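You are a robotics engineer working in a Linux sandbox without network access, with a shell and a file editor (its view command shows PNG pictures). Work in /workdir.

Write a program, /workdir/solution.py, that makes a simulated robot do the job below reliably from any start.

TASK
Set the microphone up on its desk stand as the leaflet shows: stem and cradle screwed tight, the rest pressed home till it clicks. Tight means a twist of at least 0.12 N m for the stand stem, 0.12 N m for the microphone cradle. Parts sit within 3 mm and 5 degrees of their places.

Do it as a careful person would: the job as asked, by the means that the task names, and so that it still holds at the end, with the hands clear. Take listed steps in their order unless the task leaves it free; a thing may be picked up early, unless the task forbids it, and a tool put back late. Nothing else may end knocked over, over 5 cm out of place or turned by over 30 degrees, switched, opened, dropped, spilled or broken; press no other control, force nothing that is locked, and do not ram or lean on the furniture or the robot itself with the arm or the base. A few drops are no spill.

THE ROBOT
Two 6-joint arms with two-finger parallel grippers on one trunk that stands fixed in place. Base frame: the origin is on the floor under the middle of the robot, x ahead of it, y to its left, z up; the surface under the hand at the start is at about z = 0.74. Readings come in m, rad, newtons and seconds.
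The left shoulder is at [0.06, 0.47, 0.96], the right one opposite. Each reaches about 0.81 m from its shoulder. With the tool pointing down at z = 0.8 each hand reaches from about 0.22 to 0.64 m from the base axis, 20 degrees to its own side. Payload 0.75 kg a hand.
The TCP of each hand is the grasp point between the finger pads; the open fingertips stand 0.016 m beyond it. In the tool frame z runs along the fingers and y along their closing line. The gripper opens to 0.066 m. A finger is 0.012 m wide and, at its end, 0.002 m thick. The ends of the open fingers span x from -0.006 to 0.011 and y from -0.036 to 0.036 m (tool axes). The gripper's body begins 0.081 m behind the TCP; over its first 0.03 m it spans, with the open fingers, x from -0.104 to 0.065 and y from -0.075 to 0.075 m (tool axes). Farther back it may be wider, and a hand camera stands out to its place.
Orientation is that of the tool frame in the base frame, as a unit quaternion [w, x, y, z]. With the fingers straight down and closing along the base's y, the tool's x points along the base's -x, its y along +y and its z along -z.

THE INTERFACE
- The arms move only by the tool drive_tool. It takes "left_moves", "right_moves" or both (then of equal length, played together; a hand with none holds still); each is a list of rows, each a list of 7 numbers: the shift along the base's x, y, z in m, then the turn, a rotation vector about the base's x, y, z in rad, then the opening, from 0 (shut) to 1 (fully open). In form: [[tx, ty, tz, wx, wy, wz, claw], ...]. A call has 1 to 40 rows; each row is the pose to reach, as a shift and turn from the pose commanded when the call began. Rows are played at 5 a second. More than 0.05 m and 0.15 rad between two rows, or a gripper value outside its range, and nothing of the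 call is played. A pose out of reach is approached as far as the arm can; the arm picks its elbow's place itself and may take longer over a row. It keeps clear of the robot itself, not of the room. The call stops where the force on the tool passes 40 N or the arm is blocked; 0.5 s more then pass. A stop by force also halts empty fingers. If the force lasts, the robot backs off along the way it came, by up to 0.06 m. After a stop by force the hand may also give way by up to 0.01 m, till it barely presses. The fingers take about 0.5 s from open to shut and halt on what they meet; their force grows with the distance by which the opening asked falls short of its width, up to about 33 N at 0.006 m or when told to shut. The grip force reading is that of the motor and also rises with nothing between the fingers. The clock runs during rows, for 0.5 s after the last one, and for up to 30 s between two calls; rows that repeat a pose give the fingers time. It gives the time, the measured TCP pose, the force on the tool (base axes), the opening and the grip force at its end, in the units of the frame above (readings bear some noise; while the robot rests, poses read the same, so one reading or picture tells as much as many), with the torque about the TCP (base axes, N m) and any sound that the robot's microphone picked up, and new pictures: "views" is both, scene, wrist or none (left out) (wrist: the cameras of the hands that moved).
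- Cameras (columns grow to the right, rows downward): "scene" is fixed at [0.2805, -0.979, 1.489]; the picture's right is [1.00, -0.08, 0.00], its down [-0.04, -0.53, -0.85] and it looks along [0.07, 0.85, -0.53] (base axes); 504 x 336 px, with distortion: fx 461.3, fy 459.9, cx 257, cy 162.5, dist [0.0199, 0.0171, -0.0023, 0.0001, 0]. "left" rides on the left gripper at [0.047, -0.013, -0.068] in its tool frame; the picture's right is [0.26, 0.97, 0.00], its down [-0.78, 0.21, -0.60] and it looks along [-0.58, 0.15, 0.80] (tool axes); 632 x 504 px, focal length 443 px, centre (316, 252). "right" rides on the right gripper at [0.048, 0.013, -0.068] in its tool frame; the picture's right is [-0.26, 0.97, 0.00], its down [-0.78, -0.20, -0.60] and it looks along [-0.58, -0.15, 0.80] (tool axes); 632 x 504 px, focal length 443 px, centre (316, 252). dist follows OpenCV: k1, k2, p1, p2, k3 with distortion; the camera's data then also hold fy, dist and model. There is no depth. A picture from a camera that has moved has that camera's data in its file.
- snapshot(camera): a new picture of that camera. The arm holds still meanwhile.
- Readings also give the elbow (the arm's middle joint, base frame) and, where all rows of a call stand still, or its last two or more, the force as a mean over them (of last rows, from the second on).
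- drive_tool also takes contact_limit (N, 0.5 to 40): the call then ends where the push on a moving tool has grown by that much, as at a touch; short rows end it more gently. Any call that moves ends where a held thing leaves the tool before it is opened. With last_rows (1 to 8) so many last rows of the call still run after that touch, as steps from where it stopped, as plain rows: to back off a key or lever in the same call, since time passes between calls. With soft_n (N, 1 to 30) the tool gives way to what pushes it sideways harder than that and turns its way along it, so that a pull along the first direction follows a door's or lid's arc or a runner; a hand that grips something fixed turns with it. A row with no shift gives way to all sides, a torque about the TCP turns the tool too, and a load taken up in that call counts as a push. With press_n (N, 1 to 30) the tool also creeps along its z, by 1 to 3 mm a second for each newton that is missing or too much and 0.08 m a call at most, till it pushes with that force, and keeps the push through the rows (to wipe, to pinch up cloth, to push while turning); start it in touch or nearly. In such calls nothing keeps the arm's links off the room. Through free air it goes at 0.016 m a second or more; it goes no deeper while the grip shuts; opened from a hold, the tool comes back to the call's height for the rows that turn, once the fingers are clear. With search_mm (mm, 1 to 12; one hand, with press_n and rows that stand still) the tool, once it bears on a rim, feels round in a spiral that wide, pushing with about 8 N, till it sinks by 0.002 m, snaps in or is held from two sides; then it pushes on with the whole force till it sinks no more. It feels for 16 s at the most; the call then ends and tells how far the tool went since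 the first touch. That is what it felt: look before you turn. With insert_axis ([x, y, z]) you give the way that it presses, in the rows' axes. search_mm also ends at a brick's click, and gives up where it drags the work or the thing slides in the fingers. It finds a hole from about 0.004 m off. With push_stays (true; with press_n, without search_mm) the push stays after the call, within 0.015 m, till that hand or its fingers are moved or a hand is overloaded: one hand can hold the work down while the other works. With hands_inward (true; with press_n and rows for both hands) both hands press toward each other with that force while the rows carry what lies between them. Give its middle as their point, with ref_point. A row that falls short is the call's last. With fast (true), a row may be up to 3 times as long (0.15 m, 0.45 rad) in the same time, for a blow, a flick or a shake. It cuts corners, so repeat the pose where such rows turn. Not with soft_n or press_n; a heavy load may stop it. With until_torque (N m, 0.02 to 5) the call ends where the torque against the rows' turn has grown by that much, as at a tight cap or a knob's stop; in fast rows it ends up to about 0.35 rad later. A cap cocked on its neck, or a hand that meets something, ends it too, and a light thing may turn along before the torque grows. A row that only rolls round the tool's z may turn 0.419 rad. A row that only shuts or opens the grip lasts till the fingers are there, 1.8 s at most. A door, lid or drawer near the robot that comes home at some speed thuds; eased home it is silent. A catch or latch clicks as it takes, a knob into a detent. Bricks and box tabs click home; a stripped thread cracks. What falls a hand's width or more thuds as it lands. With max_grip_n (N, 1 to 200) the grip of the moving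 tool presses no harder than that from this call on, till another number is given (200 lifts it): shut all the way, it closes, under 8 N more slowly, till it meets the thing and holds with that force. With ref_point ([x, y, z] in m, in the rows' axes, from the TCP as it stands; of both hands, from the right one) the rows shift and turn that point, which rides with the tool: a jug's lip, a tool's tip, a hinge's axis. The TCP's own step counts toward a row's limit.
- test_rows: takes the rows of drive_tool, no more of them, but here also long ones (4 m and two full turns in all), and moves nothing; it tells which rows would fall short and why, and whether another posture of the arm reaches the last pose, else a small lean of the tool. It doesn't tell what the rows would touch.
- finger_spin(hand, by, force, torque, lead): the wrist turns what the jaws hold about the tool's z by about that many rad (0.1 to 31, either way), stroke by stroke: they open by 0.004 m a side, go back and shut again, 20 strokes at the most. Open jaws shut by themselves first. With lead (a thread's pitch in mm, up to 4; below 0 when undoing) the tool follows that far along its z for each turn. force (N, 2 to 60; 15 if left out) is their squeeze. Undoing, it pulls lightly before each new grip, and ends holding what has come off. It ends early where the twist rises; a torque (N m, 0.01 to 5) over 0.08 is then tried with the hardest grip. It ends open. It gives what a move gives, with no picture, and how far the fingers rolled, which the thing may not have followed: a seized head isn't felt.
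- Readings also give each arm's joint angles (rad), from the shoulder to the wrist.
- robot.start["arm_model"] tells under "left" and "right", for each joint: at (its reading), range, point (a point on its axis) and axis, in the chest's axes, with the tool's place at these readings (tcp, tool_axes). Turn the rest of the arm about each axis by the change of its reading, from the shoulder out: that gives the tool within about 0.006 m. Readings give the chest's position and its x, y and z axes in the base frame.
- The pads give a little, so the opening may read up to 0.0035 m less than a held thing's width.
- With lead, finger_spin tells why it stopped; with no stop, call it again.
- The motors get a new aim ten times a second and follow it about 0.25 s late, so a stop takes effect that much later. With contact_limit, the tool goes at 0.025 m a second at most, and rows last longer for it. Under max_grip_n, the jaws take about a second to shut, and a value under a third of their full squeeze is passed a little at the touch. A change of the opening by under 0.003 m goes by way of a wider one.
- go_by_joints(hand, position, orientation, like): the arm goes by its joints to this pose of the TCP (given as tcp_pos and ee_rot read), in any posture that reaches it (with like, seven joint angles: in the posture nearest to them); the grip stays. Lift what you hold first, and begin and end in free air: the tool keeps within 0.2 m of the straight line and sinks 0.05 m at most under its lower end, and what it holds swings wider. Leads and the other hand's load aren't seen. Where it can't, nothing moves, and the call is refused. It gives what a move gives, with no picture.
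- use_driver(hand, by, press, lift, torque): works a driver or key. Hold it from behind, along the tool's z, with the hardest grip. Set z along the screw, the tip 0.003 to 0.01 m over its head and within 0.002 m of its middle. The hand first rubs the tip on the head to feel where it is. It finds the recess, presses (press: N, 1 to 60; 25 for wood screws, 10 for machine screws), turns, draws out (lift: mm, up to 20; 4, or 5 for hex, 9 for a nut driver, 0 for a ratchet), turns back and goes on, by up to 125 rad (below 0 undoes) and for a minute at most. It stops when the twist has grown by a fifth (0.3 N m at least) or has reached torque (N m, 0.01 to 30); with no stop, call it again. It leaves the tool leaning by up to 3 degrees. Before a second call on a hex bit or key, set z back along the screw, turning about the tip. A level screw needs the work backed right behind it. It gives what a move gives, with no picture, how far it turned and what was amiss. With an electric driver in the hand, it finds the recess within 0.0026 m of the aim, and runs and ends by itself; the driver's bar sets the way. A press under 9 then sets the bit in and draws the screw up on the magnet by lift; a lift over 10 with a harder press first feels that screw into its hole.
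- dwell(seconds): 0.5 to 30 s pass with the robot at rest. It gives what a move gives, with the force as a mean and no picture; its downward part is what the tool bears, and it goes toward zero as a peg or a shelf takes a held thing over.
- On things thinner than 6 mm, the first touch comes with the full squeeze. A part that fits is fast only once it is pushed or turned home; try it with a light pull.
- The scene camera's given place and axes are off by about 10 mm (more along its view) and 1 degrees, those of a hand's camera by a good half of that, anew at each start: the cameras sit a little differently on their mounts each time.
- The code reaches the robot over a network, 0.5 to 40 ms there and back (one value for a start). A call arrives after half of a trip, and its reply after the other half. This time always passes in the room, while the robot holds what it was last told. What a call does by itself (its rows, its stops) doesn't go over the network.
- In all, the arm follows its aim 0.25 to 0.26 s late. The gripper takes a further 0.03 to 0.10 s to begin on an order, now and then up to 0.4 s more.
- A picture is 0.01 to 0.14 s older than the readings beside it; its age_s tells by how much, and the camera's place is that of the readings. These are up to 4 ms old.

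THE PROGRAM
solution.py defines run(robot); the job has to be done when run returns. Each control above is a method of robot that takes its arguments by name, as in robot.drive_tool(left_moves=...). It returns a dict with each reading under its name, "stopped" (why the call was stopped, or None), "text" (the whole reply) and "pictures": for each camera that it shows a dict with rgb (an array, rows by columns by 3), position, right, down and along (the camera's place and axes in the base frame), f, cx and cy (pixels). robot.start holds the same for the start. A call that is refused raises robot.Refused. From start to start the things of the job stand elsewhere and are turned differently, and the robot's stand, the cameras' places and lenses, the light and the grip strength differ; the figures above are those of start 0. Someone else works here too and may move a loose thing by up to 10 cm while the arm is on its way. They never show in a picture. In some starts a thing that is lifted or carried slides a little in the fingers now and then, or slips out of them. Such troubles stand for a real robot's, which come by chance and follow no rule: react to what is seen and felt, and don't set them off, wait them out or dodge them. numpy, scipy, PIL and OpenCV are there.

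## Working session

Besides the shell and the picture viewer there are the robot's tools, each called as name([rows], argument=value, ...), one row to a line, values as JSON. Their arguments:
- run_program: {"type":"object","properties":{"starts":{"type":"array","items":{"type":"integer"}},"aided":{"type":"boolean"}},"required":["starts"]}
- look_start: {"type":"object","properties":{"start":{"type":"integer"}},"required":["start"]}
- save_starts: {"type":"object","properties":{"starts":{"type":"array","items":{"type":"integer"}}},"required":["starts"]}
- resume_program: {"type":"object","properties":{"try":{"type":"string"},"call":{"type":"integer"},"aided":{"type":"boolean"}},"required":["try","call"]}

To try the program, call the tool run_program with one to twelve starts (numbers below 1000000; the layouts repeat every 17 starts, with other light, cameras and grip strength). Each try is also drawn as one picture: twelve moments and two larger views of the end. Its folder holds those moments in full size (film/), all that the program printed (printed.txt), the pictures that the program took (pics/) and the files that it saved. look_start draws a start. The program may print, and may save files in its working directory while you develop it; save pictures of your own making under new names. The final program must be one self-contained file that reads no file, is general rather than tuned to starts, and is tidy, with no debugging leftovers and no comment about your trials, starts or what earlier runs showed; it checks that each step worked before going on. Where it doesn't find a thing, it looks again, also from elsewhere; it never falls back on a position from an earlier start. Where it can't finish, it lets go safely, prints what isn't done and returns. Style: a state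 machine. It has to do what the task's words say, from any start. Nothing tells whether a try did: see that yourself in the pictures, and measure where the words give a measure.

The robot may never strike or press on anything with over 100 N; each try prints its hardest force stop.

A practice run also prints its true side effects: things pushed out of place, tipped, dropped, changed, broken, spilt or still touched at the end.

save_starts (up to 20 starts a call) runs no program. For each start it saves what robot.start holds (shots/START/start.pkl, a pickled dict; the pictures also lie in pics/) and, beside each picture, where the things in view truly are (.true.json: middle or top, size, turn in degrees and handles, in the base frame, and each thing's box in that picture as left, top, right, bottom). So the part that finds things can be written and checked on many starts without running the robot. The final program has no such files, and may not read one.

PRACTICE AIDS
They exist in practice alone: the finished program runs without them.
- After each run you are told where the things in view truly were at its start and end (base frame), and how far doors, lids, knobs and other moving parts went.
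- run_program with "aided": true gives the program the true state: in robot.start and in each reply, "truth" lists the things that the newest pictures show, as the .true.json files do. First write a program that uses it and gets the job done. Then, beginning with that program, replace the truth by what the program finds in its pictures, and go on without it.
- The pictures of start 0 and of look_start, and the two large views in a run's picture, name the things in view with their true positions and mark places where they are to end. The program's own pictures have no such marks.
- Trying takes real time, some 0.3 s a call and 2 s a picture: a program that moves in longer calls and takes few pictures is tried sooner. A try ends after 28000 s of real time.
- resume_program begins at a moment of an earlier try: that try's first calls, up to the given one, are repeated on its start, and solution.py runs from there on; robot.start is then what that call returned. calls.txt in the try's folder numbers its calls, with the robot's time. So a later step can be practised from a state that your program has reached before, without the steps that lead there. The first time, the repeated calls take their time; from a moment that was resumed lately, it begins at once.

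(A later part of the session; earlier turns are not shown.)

```bash
cd /workdir && wc -l src/* && cat src/00_head* src/10_geom* src/20_arm*
```

```text
    17 src/00_head.py
   133 src/10_geom.py
    73 src/20_arm.py
   142 src/30_shapes.py
   182 src/40_picture.py
   392 src/50_world.py
   187 src/60_room.py
   249 src/70_hand.py
   210 src/72_scout.py
   292 src/74_plan.py
   374 src/80_job.py
  2251 total
"""Sets the microphone up on its desk stand: stem, cradle, body, grille and pop shield, in that order.

The hand cameras find the parts by their outlines. The same pictures correct the arms' readings, and
every grasp and every joint is preceded by a close look. A state machine (class Job) runs the steps,
checks each one and goes back a step when a check fails.
"""
import copy
import functools
from dataclasses import dataclass

import cv2
import numpy as np
from scipy import ndimage

TABLE = 0.74
MM = 0.001
X, Y, Z = np.eye(3)
# ---------------------------------------------------------------- geometry

def rot(vector):
    return cv2.Rodrigues(np.array(vector, float))[0]


def unrot(matrix):
    return cv2.Rodrigues(np.ascontiguousarray(matrix))[0].ravel()


def from_quaternion(q):
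    w, v = q[0], np.array(q[1:], float)
    size = np.linalg.norm(v)
    return rot(v / max(size, 1e-12) * 2 * np.arctan2(size, w))


def spin(axis, angle):
    """Rotations about one coordinate axis, for any array of angles."""
    angle = np.asarray(angle, float)
    i, j = (axis + 1) % 3, (axis + 2) % 3
    R = np.zeros(angle.shape + (3, 3))
    R[..., axis, axis] = 1
    R[..., i, i] = R[..., j, j] = np.cos(angle)
    R[..., j, i] = np.sin(angle)
    R[..., i, j] = -R[..., j, i]
    return R


def pose(p=(0, 0, 0), R=np.eye(3)):
    p = np.asarray(p, float)
    T = np.zeros(np.broadcast_shapes(p.shape[:-1], R.shape[:-2]) + (4, 4))
    T[..., :3, :3], T[..., :3, 3], T[..., 3, 3] = R, p, 1
    return T


def inverse(T):
    back = np.swapaxes(T[..., :3, :3], -1, -2)
    return pose(-(back @ T[..., :3, 3:])[..., 0], back)


def shifted(T, shift):
    return pose(T[..., :3, 3] + shift, T[..., :3, :3])


def twist(x):
    return pose(x[:3], rot(x[3:]))


def untwist(T):
    return np.r_[T[:3, 3], unrot(T[:3, :3])]


def adjoint(T):
    A = np.zeros((6, 6))
    A[:3, :3] = A[3:, 3:] = T[:3, :3]
    A[:3, 3:] = np.cross(T[:3, 3], T[:3, :3].T).T
    return A


def apply(T, points):
    return points @ np.swapaxes(T[..., :3, :3], -1, -2) + T[..., None, :3, 3]


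def unit(v):
    return v / (np.linalg.norm(v, axis=-1, keepdims=True) + 1e-12)


def wrap(angle, period=2 * np.pi):
    return (angle + period / 2) % period - period / 2


def yaw_of(T):
    return np.arctan2(T[1, 0], T[0, 0])


def lean_of(T):
    return np.arccos(np.clip(T[..., 2, 2], -1, 1))


def pointing(heading, tilt, roll=0.0):
    """The tool's axes when it points down, leans by tilt toward heading and is rolled about its z."""
    return spin(2, heading) @ spin(1, -np.asarray(tilt)) @ np.diag([-1.0, 1.0, -1.0]) @ spin(2, roll)


def grid(*axes):
    return np.stack(np.meshgrid(*axes, indexing="ij"), -1).reshape(-1, len(axes))


class Solids:
    """A set of boxes and cylinders (round about their own z)."""

    def __init__(self, frames=(), halves=(), rounds=()):
        self.frames = np.array(frames, float).reshape(-1, 4, 4)
        self.halves = np.array(halves, float).reshape(-1, 3)
        self.rounds = np.array(rounds, bool)
        self.back = inverse(self.frames)

    @staticmethod
    def join(sets):
        return Solids(*map(np.concatenate, zip(*((s.frames, s.halves, s.rounds) for s in sets))))

    def __add__(self, other):
        return Solids.join([self, other])

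    def placed(self, T):
        return Solids(T @ self.frames, self.halves, self.rounds)

    def spans(self):
        """The lowest and the highest z of each solid."""
        half = (np.abs(self.frames[:, 2, :3]) * self.halves).sum(1)
        return self.frames[:, 2, 3] - half, self.frames[:, 2, 3] + half

    def distance(self, points):
        if not len(self.frames):
            return np.ones(len(points))
        p = np.abs(apply(self.back.astype(np.float32), points.astype(np.float32)))
        p[self.rounds, :, 0] = np.hypot(p[self.rounds, :, 0], p[self.rounds, :, 1])
        p[self.rounds, :, 1] = 0
        p -= self.halves[:, None].astype(np.float32)
        return (np.linalg.norm(np.maximum(p, 0), axis=2) + np.minimum(p.max(2), 0)).min(0)

    def hides(self, eye, points):
        """Whether the line of sight to each point passes through a solid."""
        start = apply(self.back, eye[None])
        ray = apply(self.back, points) - start + 1e-12
        half = self.halves[:, None] - 0.35 * MM
        ends = (-half - start) / ray, (half - start) / ray
        enter, leave = np.minimum(*ends).max(2), np.maximum(*ends).min(2)
        a, b = (ray[..., :2] ** 2).sum(2), (ray[..., :2] * start[..., :2]).sum(2)
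        root = np.sqrt(np.maximum(b * b - a * ((start[..., :2] ** 2).sum(2) - half[..., 0] ** 2), 0))
        enter = np.where(self.rounds[:, None], np.maximum(enter, (-b - root) / a), enter)
        leave = np.where(self.rounds[:, None], np.minimum(leave, (-b + root) / a), leave)
        return ((enter < leave) & (enter < 1) & (leave > 0)).any(0)
# ---------------------------------------------------------------- the arm and its gripper

SHOULDER = {"left": np.array([0.06, 0.47, 0.96]), "right": np.array([0.06, -0.47, 0.96])}
JOINT_SIGN = {"left": np.array([-1, 1, 1, -1, 1, -1]), "right": np.ones(6)}
JOINT_AXIS = (2, 1, 1, 2, 1, 2)
LINKS = np.array([[0, 0, 0], [0.05955, 0, 0.3], [0, 0, 0.2], [0, 0, 0.1], [0, 0, 0.1047], [0, 0, 0.095]])
JOINT_LOW = np.array([-2.9, -1.7, 0.36, -2.0, -1.7, -2.93])
JOINT_HIGH = np.array([2.9, 1.21, 2.9, 2.0, 2.1, 2.93])
FULL_OPENING = 0.066
PAD = np.array([2.5, 0, 6]) * MM


def chain(side, q):
    """The tool's pose and the joints' points and axes, for any array of joint angles."""
    R, p = np.eye(3), np.broadcast_to(SHOULDER[side], q.shape[:-1] + (3,))
    points, axes = [], []
    for j, axis in enumerate(JOINT_AXIS):
        R = R @ spin(axis, q[..., j])
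        points.append(p)
        axes.append(R[..., axis])
        p = p + R @ LINKS[j]
    return pose(p, R), np.stack(points, -2), np.stack(axes, -2)


def jacobian(side, q):
    T, points, axes = chain(side, q)
    return np.hstack([np.cross(axes, T[:3, 3] - points), axes]).T


def solve_joints(side, T, near=np.zeros(6)):
    """Joint angles for tool poses (nan out of reach), with the wrist flipped as it is nearer to near."""
    wrist = T[..., :3, 3] - LINKS[4:, 2].sum() * T[..., :3, 2] - SHOULDER[side]
    upper, fore = np.linalg.norm(LINKS[1]), LINKS[2:4, 2].sum()
    kink = np.arctan2(LINKS[1, 0], LINKS[1, 2])
    cosine = ((wrist ** 2).sum(-1) - upper ** 2 - fore ** 2) / (2 * upper * fore)
    bend = np.where(np.abs(cosine) <= 1, np.arccos(np.clip(cosine, -1, 1)), np.nan)
    q1 = np.arctan2(wrist[..., 1], wrist[..., 0])
    q2 = (np.arctan2(np.hypot(wrist[..., 0], wrist[..., 1]), wrist[..., 2]) - kink
          - np.arctan2(fore * np.sin(bend), upper + fore * np.cos(bend)))
    q3 = bend + kink
    M = np.swapaxes(spin(2, q1) @ spin(1, q2 + q3), -1, -2) @ T[..., :3, :3]
    q4, q5, q6 = np.arctan2(M[..., 1, 2], M[..., 0, 2]), lean_of(M), np.arctan2(M[..., 2, 1], -M[..., 2, 0])
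    one = np.stack([q1, q2, q3, q4, q5, q6], -1)
    other = np.stack([q1, q2, q3, wrap(q4 + np.pi), -q5, wrap(q6 + np.pi)], -1)
    first = np.abs(one - near)[..., 3:5].sum(-1) <= np.abs(other - near)[..., 3:5].sum(-1)
    return np.where(first[..., None], one, other)


def within_range(q):
    return ((q > JOINT_LOW) & (q < JOINT_HIGH)).all(-1)


def finger_corners(width, sign, root=-0.04):
    """One finger as a wedge in the tool's axes: four corners at its tip, four at z = root."""
    tip = np.array([[-1.1, -0.3, 15], [8.8, -0.3, 15], [8.8, 1.5, 15], [-1.1, 1.5, 15]]) * MM
    wide = np.array([[-20.7, 5.1, -40], [19.8, 5.1, -40], [19.8, 25.3, -40], [-20.7, 25.3, -40]]) * MM
    corners = np.vstack([tip, tip + (wide - tip) * (0.015 - root) / 0.055])
    return (corners + Y * width / 2) * [1, sign, 1]


def fingers_hide(width, eye, points):
    """Whether a finger lies between the eye and each point (tool axes)."""
    hidden = np.zeros(len(points), bool)
    for sign in (-1, 1):
        corners = finger_corners(width, sign, -0.062)
        a, b, c = corners[[[0, 4, 0, 1, 2, 3], [1, 5, 1, 2, 3, 0], [2, 6, 4, 5, 6, 7]]]
        normal = unit(np.cross(b - a, c - a))
        normal *= np.sign(((a - corners.mean(0)) * normal).sum(1))[:, None]
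        slope = (points - eye) @ normal.T + 1e-12
        t = (((a - eye) * normal).sum(1) + 0.6 * MM) / slope
        enter, leave = np.where(slope < 0, t, -9).max(1), np.where(slope > 0, t, 9).min(1)
        hidden |= (enter < leave) & (enter < 1) & (leave > 0)
    return hidden
```

```bash
cd /workdir && cat src/30_shapes* src/70_hand*
```

```text
# ---------------------------------------------------------------- the parts (sizes in mm, z up from the foot)

STEP, DARK_LINE, RED_LINE, MESH = range(4)
DISC_TOP = 0.0124


def along_line(a, b, spacing):
    count = max(2, int(np.linalg.norm(b - a) / spacing))
    return a + (np.arange(count)[:, None] + 0.5) / count * (b - a), np.tile(unit(b - a), (count, 1))


class Shape:
    """A part's solids, and the edges that it shows in a picture."""

    def __init__(self, spacing=2.5, silhouette=False):
        self.spacing, self.silhouette = spacing * MM, silhouette
        self.solids = Solids()
        self.edges, self.sides, self.tubes, self.cap = [], [], [], None

    @property
    def height(self):
        return self.solids.spans()[1].max()

    def middle(self, T):
        return T[..., :3, 3] + self.height / 2 * T[..., :3, 2]

    def width(self, z):
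        low, high = self.solids.spans()
        return 2 * self.solids.halves[(low <= z) & (z <= high), 1].max(initial=0)

    def stance(self, pitch):
        """The pose in which it rests at z = 0 when tipped by a pitch, with its middle over the origin."""
        T = pose(R=spin(1, pitch)) @ pose(-self.height / 2 * Z)
        return shifted(T, -self.solids.placed(T).spans()[0].min() * Z)

    def ring(self, r, z, kind=STEP):
        angle = np.linspace(0, 2 * np.pi, max(12, int(2 * np.pi * r * MM / self.spacing)), endpoint=False)
        axes = spin(2, angle)
        self.edges.append(((axes[..., 0] * r + Z * z) * MM, axes[..., 1], kind))
        return self

    def line(self, a, b):
        self.edges.append((*along_line(np.array(a) * MM, np.array(b) * MM, self.spacing), STEP))
        return self

    def cylinder(self, r, low, high, rims=(True, True), kind=STEP):
        self.solids += Solids([pose(Z * (low + high) / 2 * MM)], np.array([r, r, (high - low) / 2]) * MM, [True])
        self.sides.append((r * MM, low * MM, high * MM, kind))
        for z, shown in zip((low, high), rims):
            if shown:
                self.ring(r, z, kind)
        return self

    def box(self, low, high):
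        low, high = np.array(low), np.array(high)
        self.solids += Solids([pose((low + high) / 2 * MM)], (high - low) / 2 * MM, [False])
        for corner in grid(*zip(low, high)):
            for axis in np.flatnonzero(corner == low):
                self.line(corner, corner + np.eye(3)[axis] * (high - low))
        return self

    def block(self, half, low, high, r):
        """A square upright block whose edges are rounded."""
        middle, halves = Z * (low + high) / 2 * MM, np.array([half, half, (high - low) / 2]) * MM
        self.solids += Solids([pose(middle)], halves - 0.3 * r * MM, [False])
        for signs in grid(*[[-1, 1]] * 3):
            for axis in np.eye(3)[signs < 0]:
                ends = middle + np.array([signs, signs + 2 * axis]) * (halves - r * MM)
                self.tubes.append((*along_line(*ends, self.spacing), r * MM, np.diag(signs * (1 - axis))))
        return self

    def dome(self, r, low, high):
        """A cap of mesh."""
        self.cap = np.array([r, r, high - low]) * MM, Z * low * MM
        for angle in (0.45, 0.8, 1.2):
            half = np.array([r * np.cos(angle)] * 2 + [(high - low) * np.sin(angle) / 2]) * MM
            self.solids += Solids([pose(Z * (low * MM + half[2]))], half, [True])
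        return self

    def disc(self, r, tube, z):
        """An upright disc that faces along x, with a round rim."""
        axes = spin(0, np.linspace(0, 2 * np.pi, 60, endpoint=False))
        self.tubes.append(((axes[..., 1] * (r - tube) + Z * z) * MM, axes[..., 2], tube * MM, axes[:, None, :, 1]))
        self.solids += Solids([pose(Z * z * MM, spin(1, np.pi / 2))], np.array([r - 1, r - 1, tube / 2]) * MM, [True])
        return self

    def outline(self, eye):
        """Points on the edges that the eye can see, with their directions and kinds."""
        edges = list(self.edges)
        for r, low, high, kind in self.sides:
            for sign in (-1, 1):
                angle = np.arctan2(eye[1], eye[0]) + sign * np.arccos(min(1, r / np.hypot(*eye[:2])))
                foot = r * np.array([np.cos(angle), np.sin(angle), 0])
                edges.append((*along_line(foot + Z * low, foot + Z * high, self.spacing), kind))
        if self.cap:
            size, middle = self.cap
            far = np.linalg.norm((eye - middle) / size)
            toward = (eye - middle) / size / far
            across = unit(np.cross(Z, toward))
            over = np.cross(toward, across)
            angle = np.linspace(0.15, np.pi - 0.15, 20)[:, None]
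            rim = toward / far + np.sqrt(max(0, 1 - far ** -2)) * (across * np.cos(angle) + over * np.sin(angle))
            edges.append((rim * size + middle, unit((over * np.cos(angle) - across * np.sin(angle)) * size), MESH))
        for core, tangents, r, outward in self.tubes:
            across = unit(np.cross(tangents, core - eye))
            for side in (across, -across):
                outer = ((outward * side[:, None]).sum(2) >= 0).all(1)
                edges.append(((core + r * side)[outer], tangents[outer], STEP))
        points, tangents, kinds = zip(*edges)
        points, tangents, kinds = np.vstack(points), np.vstack(tangents), np.repeat(kinds, [len(p) for p in points])
        seen = ~self.solids.hides(eye, 2 * points - eye if self.silhouette else points)
        return points[seen], tangents[seen], kinds[seen]


def base_shape():
    shape = Shape(3.5).cylinder(55, 0, 12.4).box((49.5, -10.7, 0), (70.9, 10.7, 35.1))
    shape.cylinder(5.1, 20, 28, (True, False)).cylinder(4.2, 28, 29.9, (False, True))
    hole = [(56.6, -5.4, 35.1), (63.6, -5.4, 35.1), (63.6, 5.4, 35.1), (56.6, 5.4, 35.1)]
    for i in range(4):
        shape.line(hole[i - 1], hole[i])
    return shape


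SHAPES = {
    "disc": Shape(3.5, silhouette=True).cylinder(55, 0, 12.4),
    "base": base_shape(),
    "stem": (Shape(2).cylinder(14.15, 0, 15.4).cylinder(8.9, 15.4, 69.3).cylinder(4.6, 69.3, 78, (False, False))
             .cylinder(4, 78, 81, (False, True)).ring(4.5, 0)),
    "cradle": (Shape().cylinder(14.2, 0, 17.8, (True, False)).cylinder(21.9, 17.8, 45.8).ring(14.85, 45.8)
               .ring(4.7, 0).ring(22.4, 27.3, RED_LINE).ring(22.4, 38.3, RED_LINE)),
    "body": (Shape().cylinder(14.9, 0, 84.7).cylinder(11.8, 84.7, 94.8, (False, True))
             .cylinder(2.7, 94.8, 106.7, (False, False)).cylinder(7.85, 106.7, 117.5, (True, False))
             .ring(5.85, 118.75).ring(15.1, 39.65, DARK_LINE).ring(15.1, 73.7, DARK_LINE)),
    "grille": (Shape(2).cylinder(18.5, 0, 12.2, (True, False)).ring(18.5, 12.2, MESH).ring(12, 0)
               .cylinder(18, 12.2, 41.9, (False, False), MESH).dome(18, 41.9, 53.4)),
    "holder": Shape().box((-23.8, -23.8, 0), (23.8, 23.8, 23.8)),
    "rod": Shape().cylinder(8.5, 25, 63, (False, False)).cylinder(3.25, 63, 167, (False, False)),
    "shield": (Shape().block(7.75, 24.5, 63.6, 1.3).cylinder(3.35, 63.6, 167.6, (False, False))
               .disc(41.7, 3.5, 209.3)),
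}
FALLEN_PITCHES = {"stem": (1.668,), "cradle": (np.pi / 2, 1.12, np.pi), "body": (np.pi / 2,),
                  "grille": (np.pi / 2, np.pi), "shield": (1.593,)}
# ---------------------------------------------------------------- moving one hand

STIFFNESS = np.array([43, 265, 227, 10.4, 37, 10.4])
PLAY = np.array([2.3, 3.5, 6, 2, 2, 2]) * 0.001
NOTICED = np.array([0.7, 1.5, 1.5, 2, 2, 2]) * 0.001
SAG = np.array([0, 0.039, 0.023, 0.03, 0.03, 0])
GAP = 0.018


class Trouble(Exception):
    """A step could not be carried out."""
    weight, missing = 1, None


class Missing(Trouble):
    """A thing is not where it was believed to be."""

    def __init__(self, name):
        super().__init__(f"the {name} is not where it was")
        self.missing = name


class NotFound(Trouble):
    """A thing is nowhere to be seen."""
    weight = 4


class Hand:
    """One arm. Its aim is kept ahead of the wanted posture by the sag and the friction of each joint."""

    def __init__(self, robot, side, world, room):
        self.robot, self.side, self.world, self.room = robot, side, world, room
        room.hands[side] = self
        self.clicked = False
        self.read(robot.start)
        self.claw = min(1.0, self.width / FULL_OPENING)
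        self.lead, self.unsure = self.slack(self.q)[0], np.ones(6, bool)

    def read(self, reply):
        side = self.side
        q = np.delete(reply[f"{side}_joint angles"], 2) * JOINT_SIGN[side]
        T = chain(side, q)[0]
        error = np.r_[reply[f"{side}_tcp_pos"] - T[:3, 3],
                      unrot(from_quaternion(reply[f"{side}_ee_rot"]) @ T[:3, :3].T)]
        weight = np.array([3, 3, 3, 1, 1, 1])
        J = jacobian(side, q) * weight[:, None]
        self.q = q + np.linalg.solve(J.T @ J + np.eye(6), J.T @ (weight * error))
        self.listen(reply)
        self.width = reply[f"{side}_gripper_width"]
        self.force = np.array(reply[f"{side}_wrist_force"])
        self.twist = -np.array(reply[f"{side}_wrist_torque"]) @ T[:3, 2]

    def listen(self, reply):
        self.clicked |= any(sound in str(reply.get("heard")) for sound in ("snap", "click"))

    @property
    def tool(self):
        return self.world.tool(self.side, self.q)

    @property
    def load(self):
        held = [name for name in self.world.things if self.world.held_by(name) == self.side]
        return (held[0], self.world.where(held[0])) if held else None

    @property
    def has_dropped(self):
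        return self.load and self.width < 0.002

    def joints(self, T, near=None):
        return self.world.joints(self.side, T, self.q if near is None else near)

    def eased(self, T):
        """A tool pose, leant outward as far as is needed to bring it within easy reach."""
        axis = unit(np.cross(T[:3, 3] - SHOULDER[self.side], Z))
        poses = [pose(T[:3, 3], rot(lean * axis) @ T[:3, :3]) for lean in np.arange(0, 0.6, 0.03)]
        return poses[np.argmax(self.joints(np.array(poses))[:, 2] > 0.55)]

    def slack(self, q):
        """The lead that each joint needs against gravity, and against its friction."""
        T, points, axes = chain(self.side, q)
        sag = SAG * np.cross(axes, (T[:3, 3] + points[4]) / 2 - points)[:, 2]
        return sag, PLAY + np.abs(sag) * [0, 0.5, 0, 0, 0, 0]

    def drive(self, aims, claws=None, **options):
        """Plays joint aims as rows from the present aim."""
        start, rows = chain(self.side, self.q + self.lead)[0], []
        for T, claw in zip(chain(self.side, np.array(aims))[0], claws or [self.claw] * len(aims)):
            rows.append([*(T[:3, 3] - start[:3, 3]), *unrot(T[:3, :3] @ start[:3, :3].T), claw])
        reply = self.robot.drive_tool(**{f"{self.side}_moves": np.array(rows).tolist()}, **options)
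        self.read(reply)
        self.claw, self.lead = rows[-1][6], aims[-1] - self.q
        if reply["stopped"]:
            self.lead, self.unsure[:] = self.slack(self.q)[0] * ("now the measured one" not in reply["text"]), True
        return reply

    def follow(self, Q, push=0.0, hold=0, **options):
        """Moves through postures. push is a downward force to be added at each of them."""
        start, last, way, aims = self.q, self.q, np.zeros(6), []
        for q in Q:
            sag, play = self.slack(q)
            moved = np.abs(q - last) > NOTICED
            way, last = np.where(moved, np.sign(q - last), way), np.where(moved, q, last)
            bend = -push * jacobian(self.side, q)[2] / STIFFNESS
            aims.append(q + sag + bend + play * np.clip(way + 2 * bend / play, -1, 1))
        reply = self.drive(aims + aims[-1:] * hold, **options)
        if not (push or reply["stopped"]):
            moved = (self.q - start) * way > 0.003
            self.lead += moved * np.where(self.unsure, 1, 0.4) * (sag + play * way - self.lead)
            self.lead = np.clip(self.lead, sag - play - 0.008, sag + play + 0.008)
            self.unsure &= ~moved
        return reply

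    def line(self, T, step=0.012):
        """The postures on a straight line to a tool pose."""
        start, Q = self.tool, [self.q]
        shift, turn = T[:3, 3] - start[:3, 3], unrot(T[:3, :3] @ start[:3, :3].T)
        count = 1 + int(max(np.linalg.norm(shift) / step, np.linalg.norm(turn) / 0.1))
        for part in np.arange(1, count + 1) / count:
            Q.append(self.joints(pose(start[:3, 3] + part * shift, rot(part * turn) @ start[:3, :3]), Q[-1]))
        if not np.isfinite(Q).all() or count > 38:
            raise Trouble(f"the {self.side} hand cannot go straight there")
        return Q[1:]

    def move(self, T, step=0.012, **options):
        return self.expect_free(self.follow(self.line(T, step), **options))

    def settle(self, T, point=(0, 0, 0), within=MM, step=0.012):
        """Goes straight to a pose and corrects until a point of the tool is within reach of its place."""
        for attempt in range(8):
            error = apply(self.tool, np.array([point]))[0] - apply(T, np.array([point]))[0]
            turned = np.linalg.norm(unrot(self.tool[:3, :3] @ T[:3, :3].T))
            if np.linalg.norm(error * [1, 1, 0.35]) < within * (1 + attempt / 10) and turned < 0.025:
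                return
            self.move(T, step, hold=1)

    def expect_free(self, reply):
        if reply["stopped"]:
            raise Trouble(f"the {self.side} hand was stopped: {reply['stopped']}")
        if self.has_dropped:
            raise Trouble(f"the {self.load[0]} has slipped out")
        return reply

    def travel(self, goal):
        """Goes to a posture by a clear route."""
        if not within_range(goal):
            raise Trouble(f"the {self.side} hand does not reach there")
        for _ in range(3):
            load = self.load
            route = self.room.route(self.side, self.q, goal, self.width, load)
            if route is None:
                raise Trouble(f"no clear route for the {self.side} hand")
            Q = []
            for a, b in zip(route, route[1:]):
                T = chain(self.side, np.linspace(a, b, 21))[0]
                pace = max(np.linalg.norm(np.diff(T[:, :3, 3], axis=0), axis=1).max() / (0.025 if load else 0.036),
                           max(np.linalg.norm(unrot(u[:3, :3] @ v[:3, :3].T)) for u, v in zip(T, T[1:])) / 0.115,
                           np.abs(b - a).max() / 20 / 0.13)
                speed = np.minimum(1, np.arange(1, int(20 * pace) + 5) / 3)
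                speed = np.minimum(speed, speed[::-1])
                Q += list(a + (np.cumsum(speed) / speed.sum())[:, None] * (b - a))
            for part in np.array_split(Q, 1 + len(Q) // 26):
                self.expect_free(self.follow(part))
            if np.abs(self.q - goal).max() < 0.15:
                return
            if np.abs(self.q - goal)[3] > 1.5:
                self.untangle()
        raise Trouble(f"the {self.side} arm does not take the posture asked")

    def untangle(self):
        """Turns a wrist that has flipped over back, high above the table."""
        self.move(shifted(self.tool, Z * np.clip(TABLE + 0.4 - self.tool[2, 3], 0, 0.2)))
        T = chain(self.side, self.q)[0]
        like = np.insert(solve_joints(self.side, T) * JOINT_SIGN[self.side], 2, 0)
        turn = unrot(T[:3, :3])
        angle = np.linalg.norm(turn)
        self.read(self.robot.go_by_joints(hand=self.side, position=T[:3, 3].tolist(), like=like.tolist(),
                                          orientation=[np.cos(angle / 2), *(np.sin(angle / 2) * unit(turn))]))
        self.lead, self.unsure[:] = self.slack(self.q)[0], True

    def roll(self, angle, step, hold=0, **options):
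        """Turns the last joint alone; any push stays as it is."""
        angles = np.linspace(0, angle, 2 + int(abs(angle) / step))[1:]
        aims = list(self.q + self.lead + np.outer(angles, np.eye(6)[5]))
        return self.drive(aims + aims[-1:] * hold, **options)

    def push(self, force):
        return self.follow([self.q], force, hold=2)

    def lower(self, T, most):
        """Lowers the load step by step to a pose, or till it clicks. Where it stays, the push grows up to a force.

        Returns the postures from which it did not sink.
        """
        held, force, stays = self.load[1], 0.2, []
        for _ in range(30):
            q, height = self.q, (self.tool @ held - T)[2, 3]
            if height < 0 or force > most or self.clicked:
                break
            self.expect_free(self.follow([self.joints(shifted(T, (height - 0.004) * Z) @ inverse(held))], force, 2))
            if (self.tool @ held - T)[2, 3] > height - MM:
                force, stays = force + 2, stays + [q]
            else:
                force = max(0.2, force - 2)
        return stays

    def back_off(self, distance):
        self.move(self.eased(self.tool @ pose(-distance * Z)))

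    def withdraw(self, shift):
        """Goes straight as far along a shift as the way gets no tighter."""
        T = shifted(self.tool, np.linspace(0, 1, 11)[:, None] * shift)
        Q = self.joints(T)
        free = self.room.clearance(self.side, Q, self.width, self.load, extra=self.room.other_arm(self.side))
        reached = np.argmin(np.r_[free >= min(free[0] - 0.003, 0.008), False]) - 1
        if reached > 0 and within_range(Q[reached]):
            self.follow(self.line(T[reached]))

    def grip(self, width):
        """Opens or shuts the fingers to a width; 0 grips with full force."""
        self.claw = min(1.0, width / FULL_OPENING)
        self.drive([self.q + self.lead] * 2)

    def lower_load(self):
        """Lowers what is held straight down till it touches something."""
        if load := self.load:
            height = SHAPES[load[0]].solids.placed(self.tool @ load[1]).spans()[0].min() - TABLE
            self.follow(self.line(self.eased(shifted(self.tool, -height * Z))), contact_limit=5)
            self.world.put(load[0], self.tool @ load[1], FALLEN)

    def clear_out(self):
        """Loosens the fingers and draws them back from whatever they are at."""
        self.grip(max(self.claw * FULL_OPENING, self.width + GAP * (self.claw == 0)))
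        self.withdraw(-0.09 * self.tool[:3, 2])

    def view(self):
        reply = self.robot.snapshot(camera=self.side)
        self.listen(reply)
        return self.world.add(View(self.side, reply["pictures"][self.side], self.q, self.width))

    def sees(self, tools, points):
        """Which points of the room the camera would see from each tool pose, past the fingers and the load."""
        mount, model = self.world.mount(self.side), self.world.views[0]
        on_tool = apply(inverse(tools), points).reshape(-1, 3)
        near = apply(inverse(mount), on_tool)
        seen = (np.abs(model.project(near) - model.centre) < model.size / 2 - 15).all(1) & (near[:, 2] > 0.04)
        seen &= ~fingers_hide(self.width - 0.004, mount[:3, 3], on_tool)
        if self.load:
            seen &= ~SHAPES[self.load[0]].solids.placed(self.load[1]).hides(mount[:3, 3], on_tool)
        return seen.reshape(len(tools), -1)
```

```bash
cd /workdir && cat src/74_plan*
```

```text
# ---------------------------------------------------------------- choosing a hand and a grasp

HEADINGS, ROLLS = np.arange(72) * np.pi / 36, np.linspace(-2.7, 2.7, 55)
BACK_OFF, HIGH_BACK_OFF, LIFT, HOVER, SET_DOWN_FROM = 0.06, 0.08, 0.04, 0.016, 0.05
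SOCKET = np.array([0.0601, 0, 0.028])
LONGEST_STROKE = 2.9
PROBES = grid(np.linspace(-7.2, 7.2, 37), np.linspace(-4, 4, 21), [0]) * MM


@dataclass(frozen=True)
class Grip:
    """A way to hold a part: at a height on its axis, the tool tilted from straight above and short of its full depth."""
    height: float
    tilt: float
    cost: float
    short: float = 0.0

    def holds(self):
        return backed(grasps(Z * self.height, HEADINGS, self.tilt), self.short)


def usual_grips(height, *tilts):
    return [Grip(height, tilt, 0.12 * i) for i, tilt in enumerate(tilts)]


def spare_grips(height, short, cost=0.4):
    """Grips for a part that has fallen over, with the camera on either side of it."""
    return [Grip(height, sign * tilt, cost + 0.6 * tilt - 0.2 * sign, short)
            for sign in (1, -1) for tilt in (0.9, 1.05, 1.25, 1.4, 1.57, 1.75, 1.9, 2.1, 2.3)]


@dataclass(frozen=True)
class Part:
    """A part's place in the base's axes, and how it is gripped.

    Lowered on to its partner, it can meet the rim at entry over its seat, and is past the rim at inside.
    It can be seated only while the pads hold it between the two heights in firm.
    """
    partner: str
    seat: np.ndarray
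    entry: float
    inside: float
    firm: tuple
    grips: list
    turning_height: float = None


PARTS = {
    "stem": Part("base", pose(Z * 0.021), 0.0089, 0.0058, (0.022, 0.062),
                 usual_grips(0.04, 0, 0.3, 0.6, 0.9, 1.2) + spare_grips(0.046, 0.003), 0.014),
    "cradle": Part("stem", pose(Z * 0.0908), 0.0102, 0.0067, (0.02, 0.041),
                   usual_grips(0.029, 0, 0.3, 0.6, 0.9) + spare_grips(0.027, 0.002), 0.028),
    "body": Part("cradle", pose(Z * 0.112), 0.026, 0.02, (0.035, 0.078),
                 usual_grips(0.062, 0.6, 0.3, 0.9, 1.2) + spare_grips(0.06, 0.002)),
    "grille": Part("body", pose(Z * 0.197), 0.034, 0.024, (0.012, 0.037),
                   usual_grips(0.024, 0.6, 0.9, 0.3) + spare_grips(0.026, 0.002)),
    "shield": Part("base", pose((0.0601, 0, 0.013)), 0.014, 0.009, (0.03, 0.108),
                   usual_grips(0.078, 1.25, 1.4) + usual_grips(0.128, 1.25, 1.4) + spare_grips(0.051, 0.006)
                   + spare_grips(0.09, 0.005, 0.6) + spare_grips(0.128, 0.005, 0.6)),
}


def grasps(point, headings, tilt):
    """Tool poses, in a thing's axes, that have a point of it between the pads."""
    return pose(point, pointing(headings, tilt)) @ pose(-PAD)


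def pad_height(hold):
    return apply(hold, PAD[None])[0, 2]


def width_in(name, hold):
    """The width of a thing where a tool pose in its axes has it between the pads."""
    return SHAPES[name].width(pad_height(hold))


def opening_for(name, hold, fallen=False):
    return min(FULL_OPENING, width_in(name, hold) + (GAP if fallen else 0.03))


def backed(tools, distance=BACK_OFF):
    return tools @ pose(-distance * Z)


def standing_off(tools, distance=BACK_OFF):
    """Poses short of a grasp from which the camera has the thing well in view."""
    return tools @ pose((0.018, 0, -distance))


def ease(Q):
    """How easy postures are, up to 1: under 0 at a joint's end, at full stretch or with a straight wrist."""
    margin = np.minimum(Q - JOINT_LOW, JOINT_HIGH - Q).min(-1)
    worst = np.min([margin / 0.25 - 0.1, (Q[..., 2] - 0.48) / 0.35, (np.abs(Q[..., 4]) - 0.15) / 0.35], 0)
    return np.nan_to_num(np.minimum(worst, 1), nan=-1)


def likeliest_hole(misses, eye):
    """Where to try next for a hole that is believed to be at the origin, after meeting its rim at some points.

    The belief is least sure along the line of sight from the eye.
    """
    probes = PROBES @ spin(2, np.arctan2(eye[1], eye[0])).T

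    def would_enter(points):
        return np.exp(-(np.linalg.norm((probes[:, None] - points)[..., :2], axis=2) / (1.1 * MM)) ** 4)

    chance = np.exp(-np.linalg.norm(PROBES / [1.8, 0.8, 1], axis=1) / MM)
    chance *= np.prod(1 - 0.85 * would_enter(np.reshape(misses, (-1, 3))), 1)
    return probes[np.argmax(would_enter(probes) @ chance)]


class Planner:
    """Rates the ways to take hold of things and to bring them to their places."""

    def __init__(self, world, room, hands):
        self.world, self.room, self.hands = world, room, hands

    def rate(self, hand, tools, passed, width, touching, load=None, extra=Solids()):
        """How good each tool pose is to work at (not at all up to 0), given the poses passed on the way."""
        Q = hand.joints(tools, np.zeros(6))
        score = ease(Q)
        for T in (tools, *passed):
            good = score > 0
            P = hand.joints(T[good], Q[good])
            free = self.room.clearance(hand.side, P, width, load, touching, extra)
            score[good] = np.min([score[good], (free - 0.002) / 0.016, ease(P) + 0.4], 0)
        return np.where(score > 0, score + 0.2 * np.nan_to_num(np.cos(Q[:, 3] / 2) * np.cos(Q[:, 5] / 2)), -9)

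    def rate_picks(self, hand, name, T, holds):
        """Rates taking up a part that is at T with each of some holds of one grip."""
        tools = T @ holds
        passed = standing_off(tools), backed(tools, BACK_OFF / 2), shifted(tools, LIFT * Z)
        return self.rate(hand, tools, passed, opening_for(name, holds[0], lean_of(T) > 0.5), (name, "table"))

    def rate_places(self, hand, name, hold, turns):
        """Rates seating a part that is held in one way, turned about its axis by each of the turns."""
        part = PARTS[name]
        if not part.firm[0] < pad_height(hold) < part.firm[1]:
            return np.full(len(turns), -9.0)
        tools = self.world.where("base") @ part.seat @ pose(R=spin(2, turns)) @ hold
        above = shifted(tools, Z * (part.entry + HOVER))
        score = self.rate(hand, tools, [above, backed(tools), backed(tools, BACK_OFF / 2)], opening_for(name, hold), (name,))
        carried = self.rate(hand, above, [], width_in(name, hold), (part.partner, "base"), (name, inverse(hold)))
        return np.minimum(score, carried + 0.3)

    def seatable(self, hand, name, grip):
        """How good each hold of a grip is for seating a part. Only the shield cannot be turned freely."""
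        score = self.rate_places(hand, name, grip.holds()[0], HEADINGS)
        return np.maximum(score, np.roll(score, 36)) if name == "shield" else np.full(len(score), score.max())

    def ways(self, name):
        return [(hand, grip) for hand in self.hands.values() for grip in PARTS[name].grips]

    def best_pick(self, name, T, ways, seatable):
        """The best of some ways to take up a part that is at T, as its score, hand and hold.

        A hold that cannot seat the part is the last choice, unless it leaves room below for the other hand.
        """
        options = [(-np.inf, None, None)]
        for hand, grip in ways:
            holds = grip.holds()
            picks = self.rate_picks(hand, name, T, holds)
            if picks.max() > 0:
                places = seatable(hand, name, grip)
                direct = np.minimum(picks, places) + 0.2 * (picks + places)
                score = np.where(places > 0, direct, 0.7 * picks - 5 * (grip.height < PARTS[name].firm[1])) - grip.cost
                options += [(score[i], hand, holds[i]) for i in np.flatnonzero(picks > 0)]
        return max(options, key=lambda option: option[0])

    def pick(self, name):
        _, hand, hold = self.best_pick(name, self.world.where(name), self.ways(name), self.seatable)
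        if not hand:
            raise Trouble(f"no hand can take up the {name}")
        return hand, hold

    def place(self, hand, name):
        """The best turn about its axis with which to seat a held part, or None."""
        turns = np.array([0, np.pi]) if name == "shield" else HEADINGS
        score = self.rate_places(hand, name, inverse(self.world.where(name)), turns)
        return pose(R=spin(2, turns[score.argmax()])) if score.max() > 0 else None

    def put_down(self, hand, name):
        """A free place near by and a stance for a held part, if possible such that it can be taken up for seating."""
        world, shape, held = self.world, SHAPES[name], self.world.where(name)
        hold, now = inverse(held), hand.tool @ held
        level = pose(R=spin(2, np.array([0, np.pi]) + (name != "shield") * np.arctan2(hold[0, 1], hold[1, 1])))
        stances = np.array([*shape.stance(FALLEN_PITCHES[name][0]) @ level] + [pose()] * (name != "shield"))
        cells = now[:3, 3] * [1, 1, 0] + grid(*[np.linspace(-0.32, 0.32, 17)] * 2, [TABLE])
        cells = cells[(np.abs(cells - WORK_MIDDLE - world.where("base")[1, 3] * Y)[:, :2] < WORK_SPAN).all(1)]
        poses = (pose(R=spin(2, yaw_of(now))) @ turned(0.524)[:, None] @ stances).reshape(-1, 1, 4, 4)
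        poses = shifted(poses, cells).reshape(-1, 4, 4)
        tools = poses @ hold
        score = self.rate(hand, tools, [shifted(tools, SET_DOWN_FROM * Z), backed(tools)], hand.width + GAP,
                          ("table",), (name, held))
        good = score > max(0, 0.7 * score.max())
        if not good.any():
            raise Trouble(f"there is no place to put the {name} down")
        poses, way = poses[good], travel_length(hand.joints(tools[good], np.zeros(6)) - hand.q)
        seatable = functools.cache(self.seatable)
        ways = [(taker, grip) for taker, grip in self.ways(name) if seatable(taker, name, grip).max() > 0]
        some = {*np.argsort(way)[:8], *self.room.random.permutation(len(poses))[:24]}
        return poses[max(some, key=lambda i: min(self.best_pick(name, poses[i], ways, seatable)[0], 0.7) - way[i])]

    def hand_over(self, giver, taker, name):
        """A posture in which the giver holds a part out, and the hold with which the other hand takes it, or None."""
        world, held = self.world, self.world.where(name)
        grips = PARTS[name].grips[:2]
        holds = np.vstack([grip.holds() for grip in grips])
        places = np.concatenate([self.seatable(taker, name, grip) for grip in grips])
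        holds, places = holds[places > 0], places[places > 0]
        if not len(holds):
            return None
        cells = grid([0.34, 0.4, 0.46], np.arange(-0.15, 0.16, 0.05), [0.86, 0.94, 1.02], HEADINGS[::3])
        poses = pose(cells[:, :3], spin(2, cells[:, 3]))
        tools = poses @ inverse(held)
        giving = np.minimum(self.rate(giver, tools, [backed(tools)], 0.04, (), (name, held)), 1)
        reaching = ease(taker.joints(poses[:, None] @ holds, np.zeros(6)))
        apart = -((poses[:, None] @ holds)[..., :3, 2] * tools[:, None, :3, 2]).sum(-1)
        promise = np.minimum(giving[:, None], np.minimum(reaching, places)) + 0.5 * np.minimum(apart, 0.7)
        options = []
        for i in np.argsort(-promise.max(1))[:25]:
            q = giver.joints(tools[i], np.zeros(6))
            if giving[i] > 0:
                extra = self.room.arm_solids(giver.side, q, 0.04) + SHAPES[name].solids.placed(poses[i])
                clear = self.rate(taker, standing_off(poses[i] @ holds), [], 0.04, (), extra=extra)
                taking = self.rate(taker, poses[i] @ holds, [], 0.04, (), extra=self.room.arm_solids(giver.side, q, 0.04))
                score = np.min([clear, taking, places], 0) + 0.1 * places
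                options.append((min(score.max(), giving[i] + 0.1), q, holds[score.argmax()]))
        best = max(options, key=lambda option: option[0], default=[0])
        return best[1:] if best[0] > 0 else None

    def upright_posture(self, hand, name, T):
        height = PARTS[name].turning_height + PAD[2]
        return hand.joints(pose(T[..., :3, 3] + Z * height, pointing(0, 0)), np.zeros(6)) * [1, 1, 1, 1, 1, 0]

    def roll_room(self, hand, name):
        """For each of the ROLLS, the room that an upright hand has at a part on the stand, and on its way there."""
        Q = self.upright_posture(hand, name, self.world.where(name)) + np.outer(ROLLS, np.eye(6)[5])
        if ease(Q).max() <= 0:
            return np.zeros((2, len(Q)))
        T, width = self.world.tool(hand.side, Q), SHAPES[name].width(PARTS[name].turning_height) + GAP
        passed = T, backed(T, HIGH_BACK_OFF / 2), backed(T, HIGH_BACK_OFF), standing_off(T, HIGH_BACK_OFF)
        free = [np.where(within_range(P), self.room.clearance(hand.side, P, width, None, (name, "base", "stem")), 1)
                for P in hand.joints(np.array(passed), Q)]
        return free[0], np.min(free, 0)

    def stroke(self, name):
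        """A hand that can turn a part on the stand far with its tool upright, or None.

        With it come the first and the last roll of a stroke, and the roll at which to come and go.
        """
        rooms = {hand: self.roll_room(hand, name) for hand in self.hands.values()}
        for margin, least in ((0.015, 18), (0.008, 12), (0.003, 6)):
            for hand, (free, overhead) in rooms.items():
                labels, _ = ndimage.label(free > margin)
                span = labels == np.bincount(labels, labels > 0).argmax()
                if labels.any() and span.sum() >= least and overhead[span].max() > margin:
                    rolls = ROLLS[span]
                    spare = max(0, rolls[-1] - rolls[0] - LONGEST_STROKE) / 2
                    way_in = np.minimum(overhead[span], 0.03) - 0.002 * np.abs(rolls - rolls[0] - spare)
                    return hand, rolls[0] + spare, rolls[-1] - spare, rolls[way_in.argmax()]
        return None

    def upright_ease(self, T):
        """How easily the better hand gets upright over the cradle's seat, for poses of the base."""
        return np.max([ease(self.upright_posture(hand, "cradle", shifted(T @ PARTS["cradle"].seat, 0.007 * Z)))
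                       for hand in self.hands.values()], 0)

    def base_shift(self):
        """The least shift of the base over free table that brings it within easy reach of an upright hand."""
        T, others = self.world.where("base"), self.world.solids(self.world.group("base"))
        shifts = grid(np.arange(-0.15, 0.1501, 0.005), np.arange(-0.15, 0.1501, 0.005), [0])
        length = np.linalg.norm(shifts, axis=1)
        free = np.min([others.distance(apply(T, np.array([[x, 0, 0.01]])) + part * shifts) - radius
                       for x, radius in ((0, 0.055), (0.06, 0.016)) for part in (0.25, 0.5, 0.75, 1)], 0)
        easy = self.upright_ease(shifted(T, shifts))
        score = np.minimum(easy, 0.6) + 15 * np.minimum(free, 0.02) - 4 * length - 40 * np.maximum(length - 0.04, 0)
        score[(easy < 0.15) | (free < 0.004)] = -np.inf
        if not np.isfinite(score.max()):
            raise Trouble("the base cannot be brought within reach")
        return shifts[score.argmax()]

    def drag(self, shift):
        """The best hand and grasp on the base's socket for shifting the base."""
        holds = np.vstack([grasps(SOCKET, HEADINGS[::18], tilt) for tilt in (0.1, 0.35, 0.6, 0.85)])
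        tools = self.world.where("base") @ holds
        passed = standing_off(tools), shifted(tools, shift), shifted(backed(tools), shift)
        scores = {hand: self.rate(hand, tools, passed, width_in("base", holds[0]) + GAP, ("base",)) for hand in self.hands.values()}
        hand = max(scores, key=lambda hand: scores[hand].max())
        if scores[hand].max() <= 0:
            raise Trouble("no hand can take hold of the base")
        return hand, holds[scores[hand].argmax()]
```

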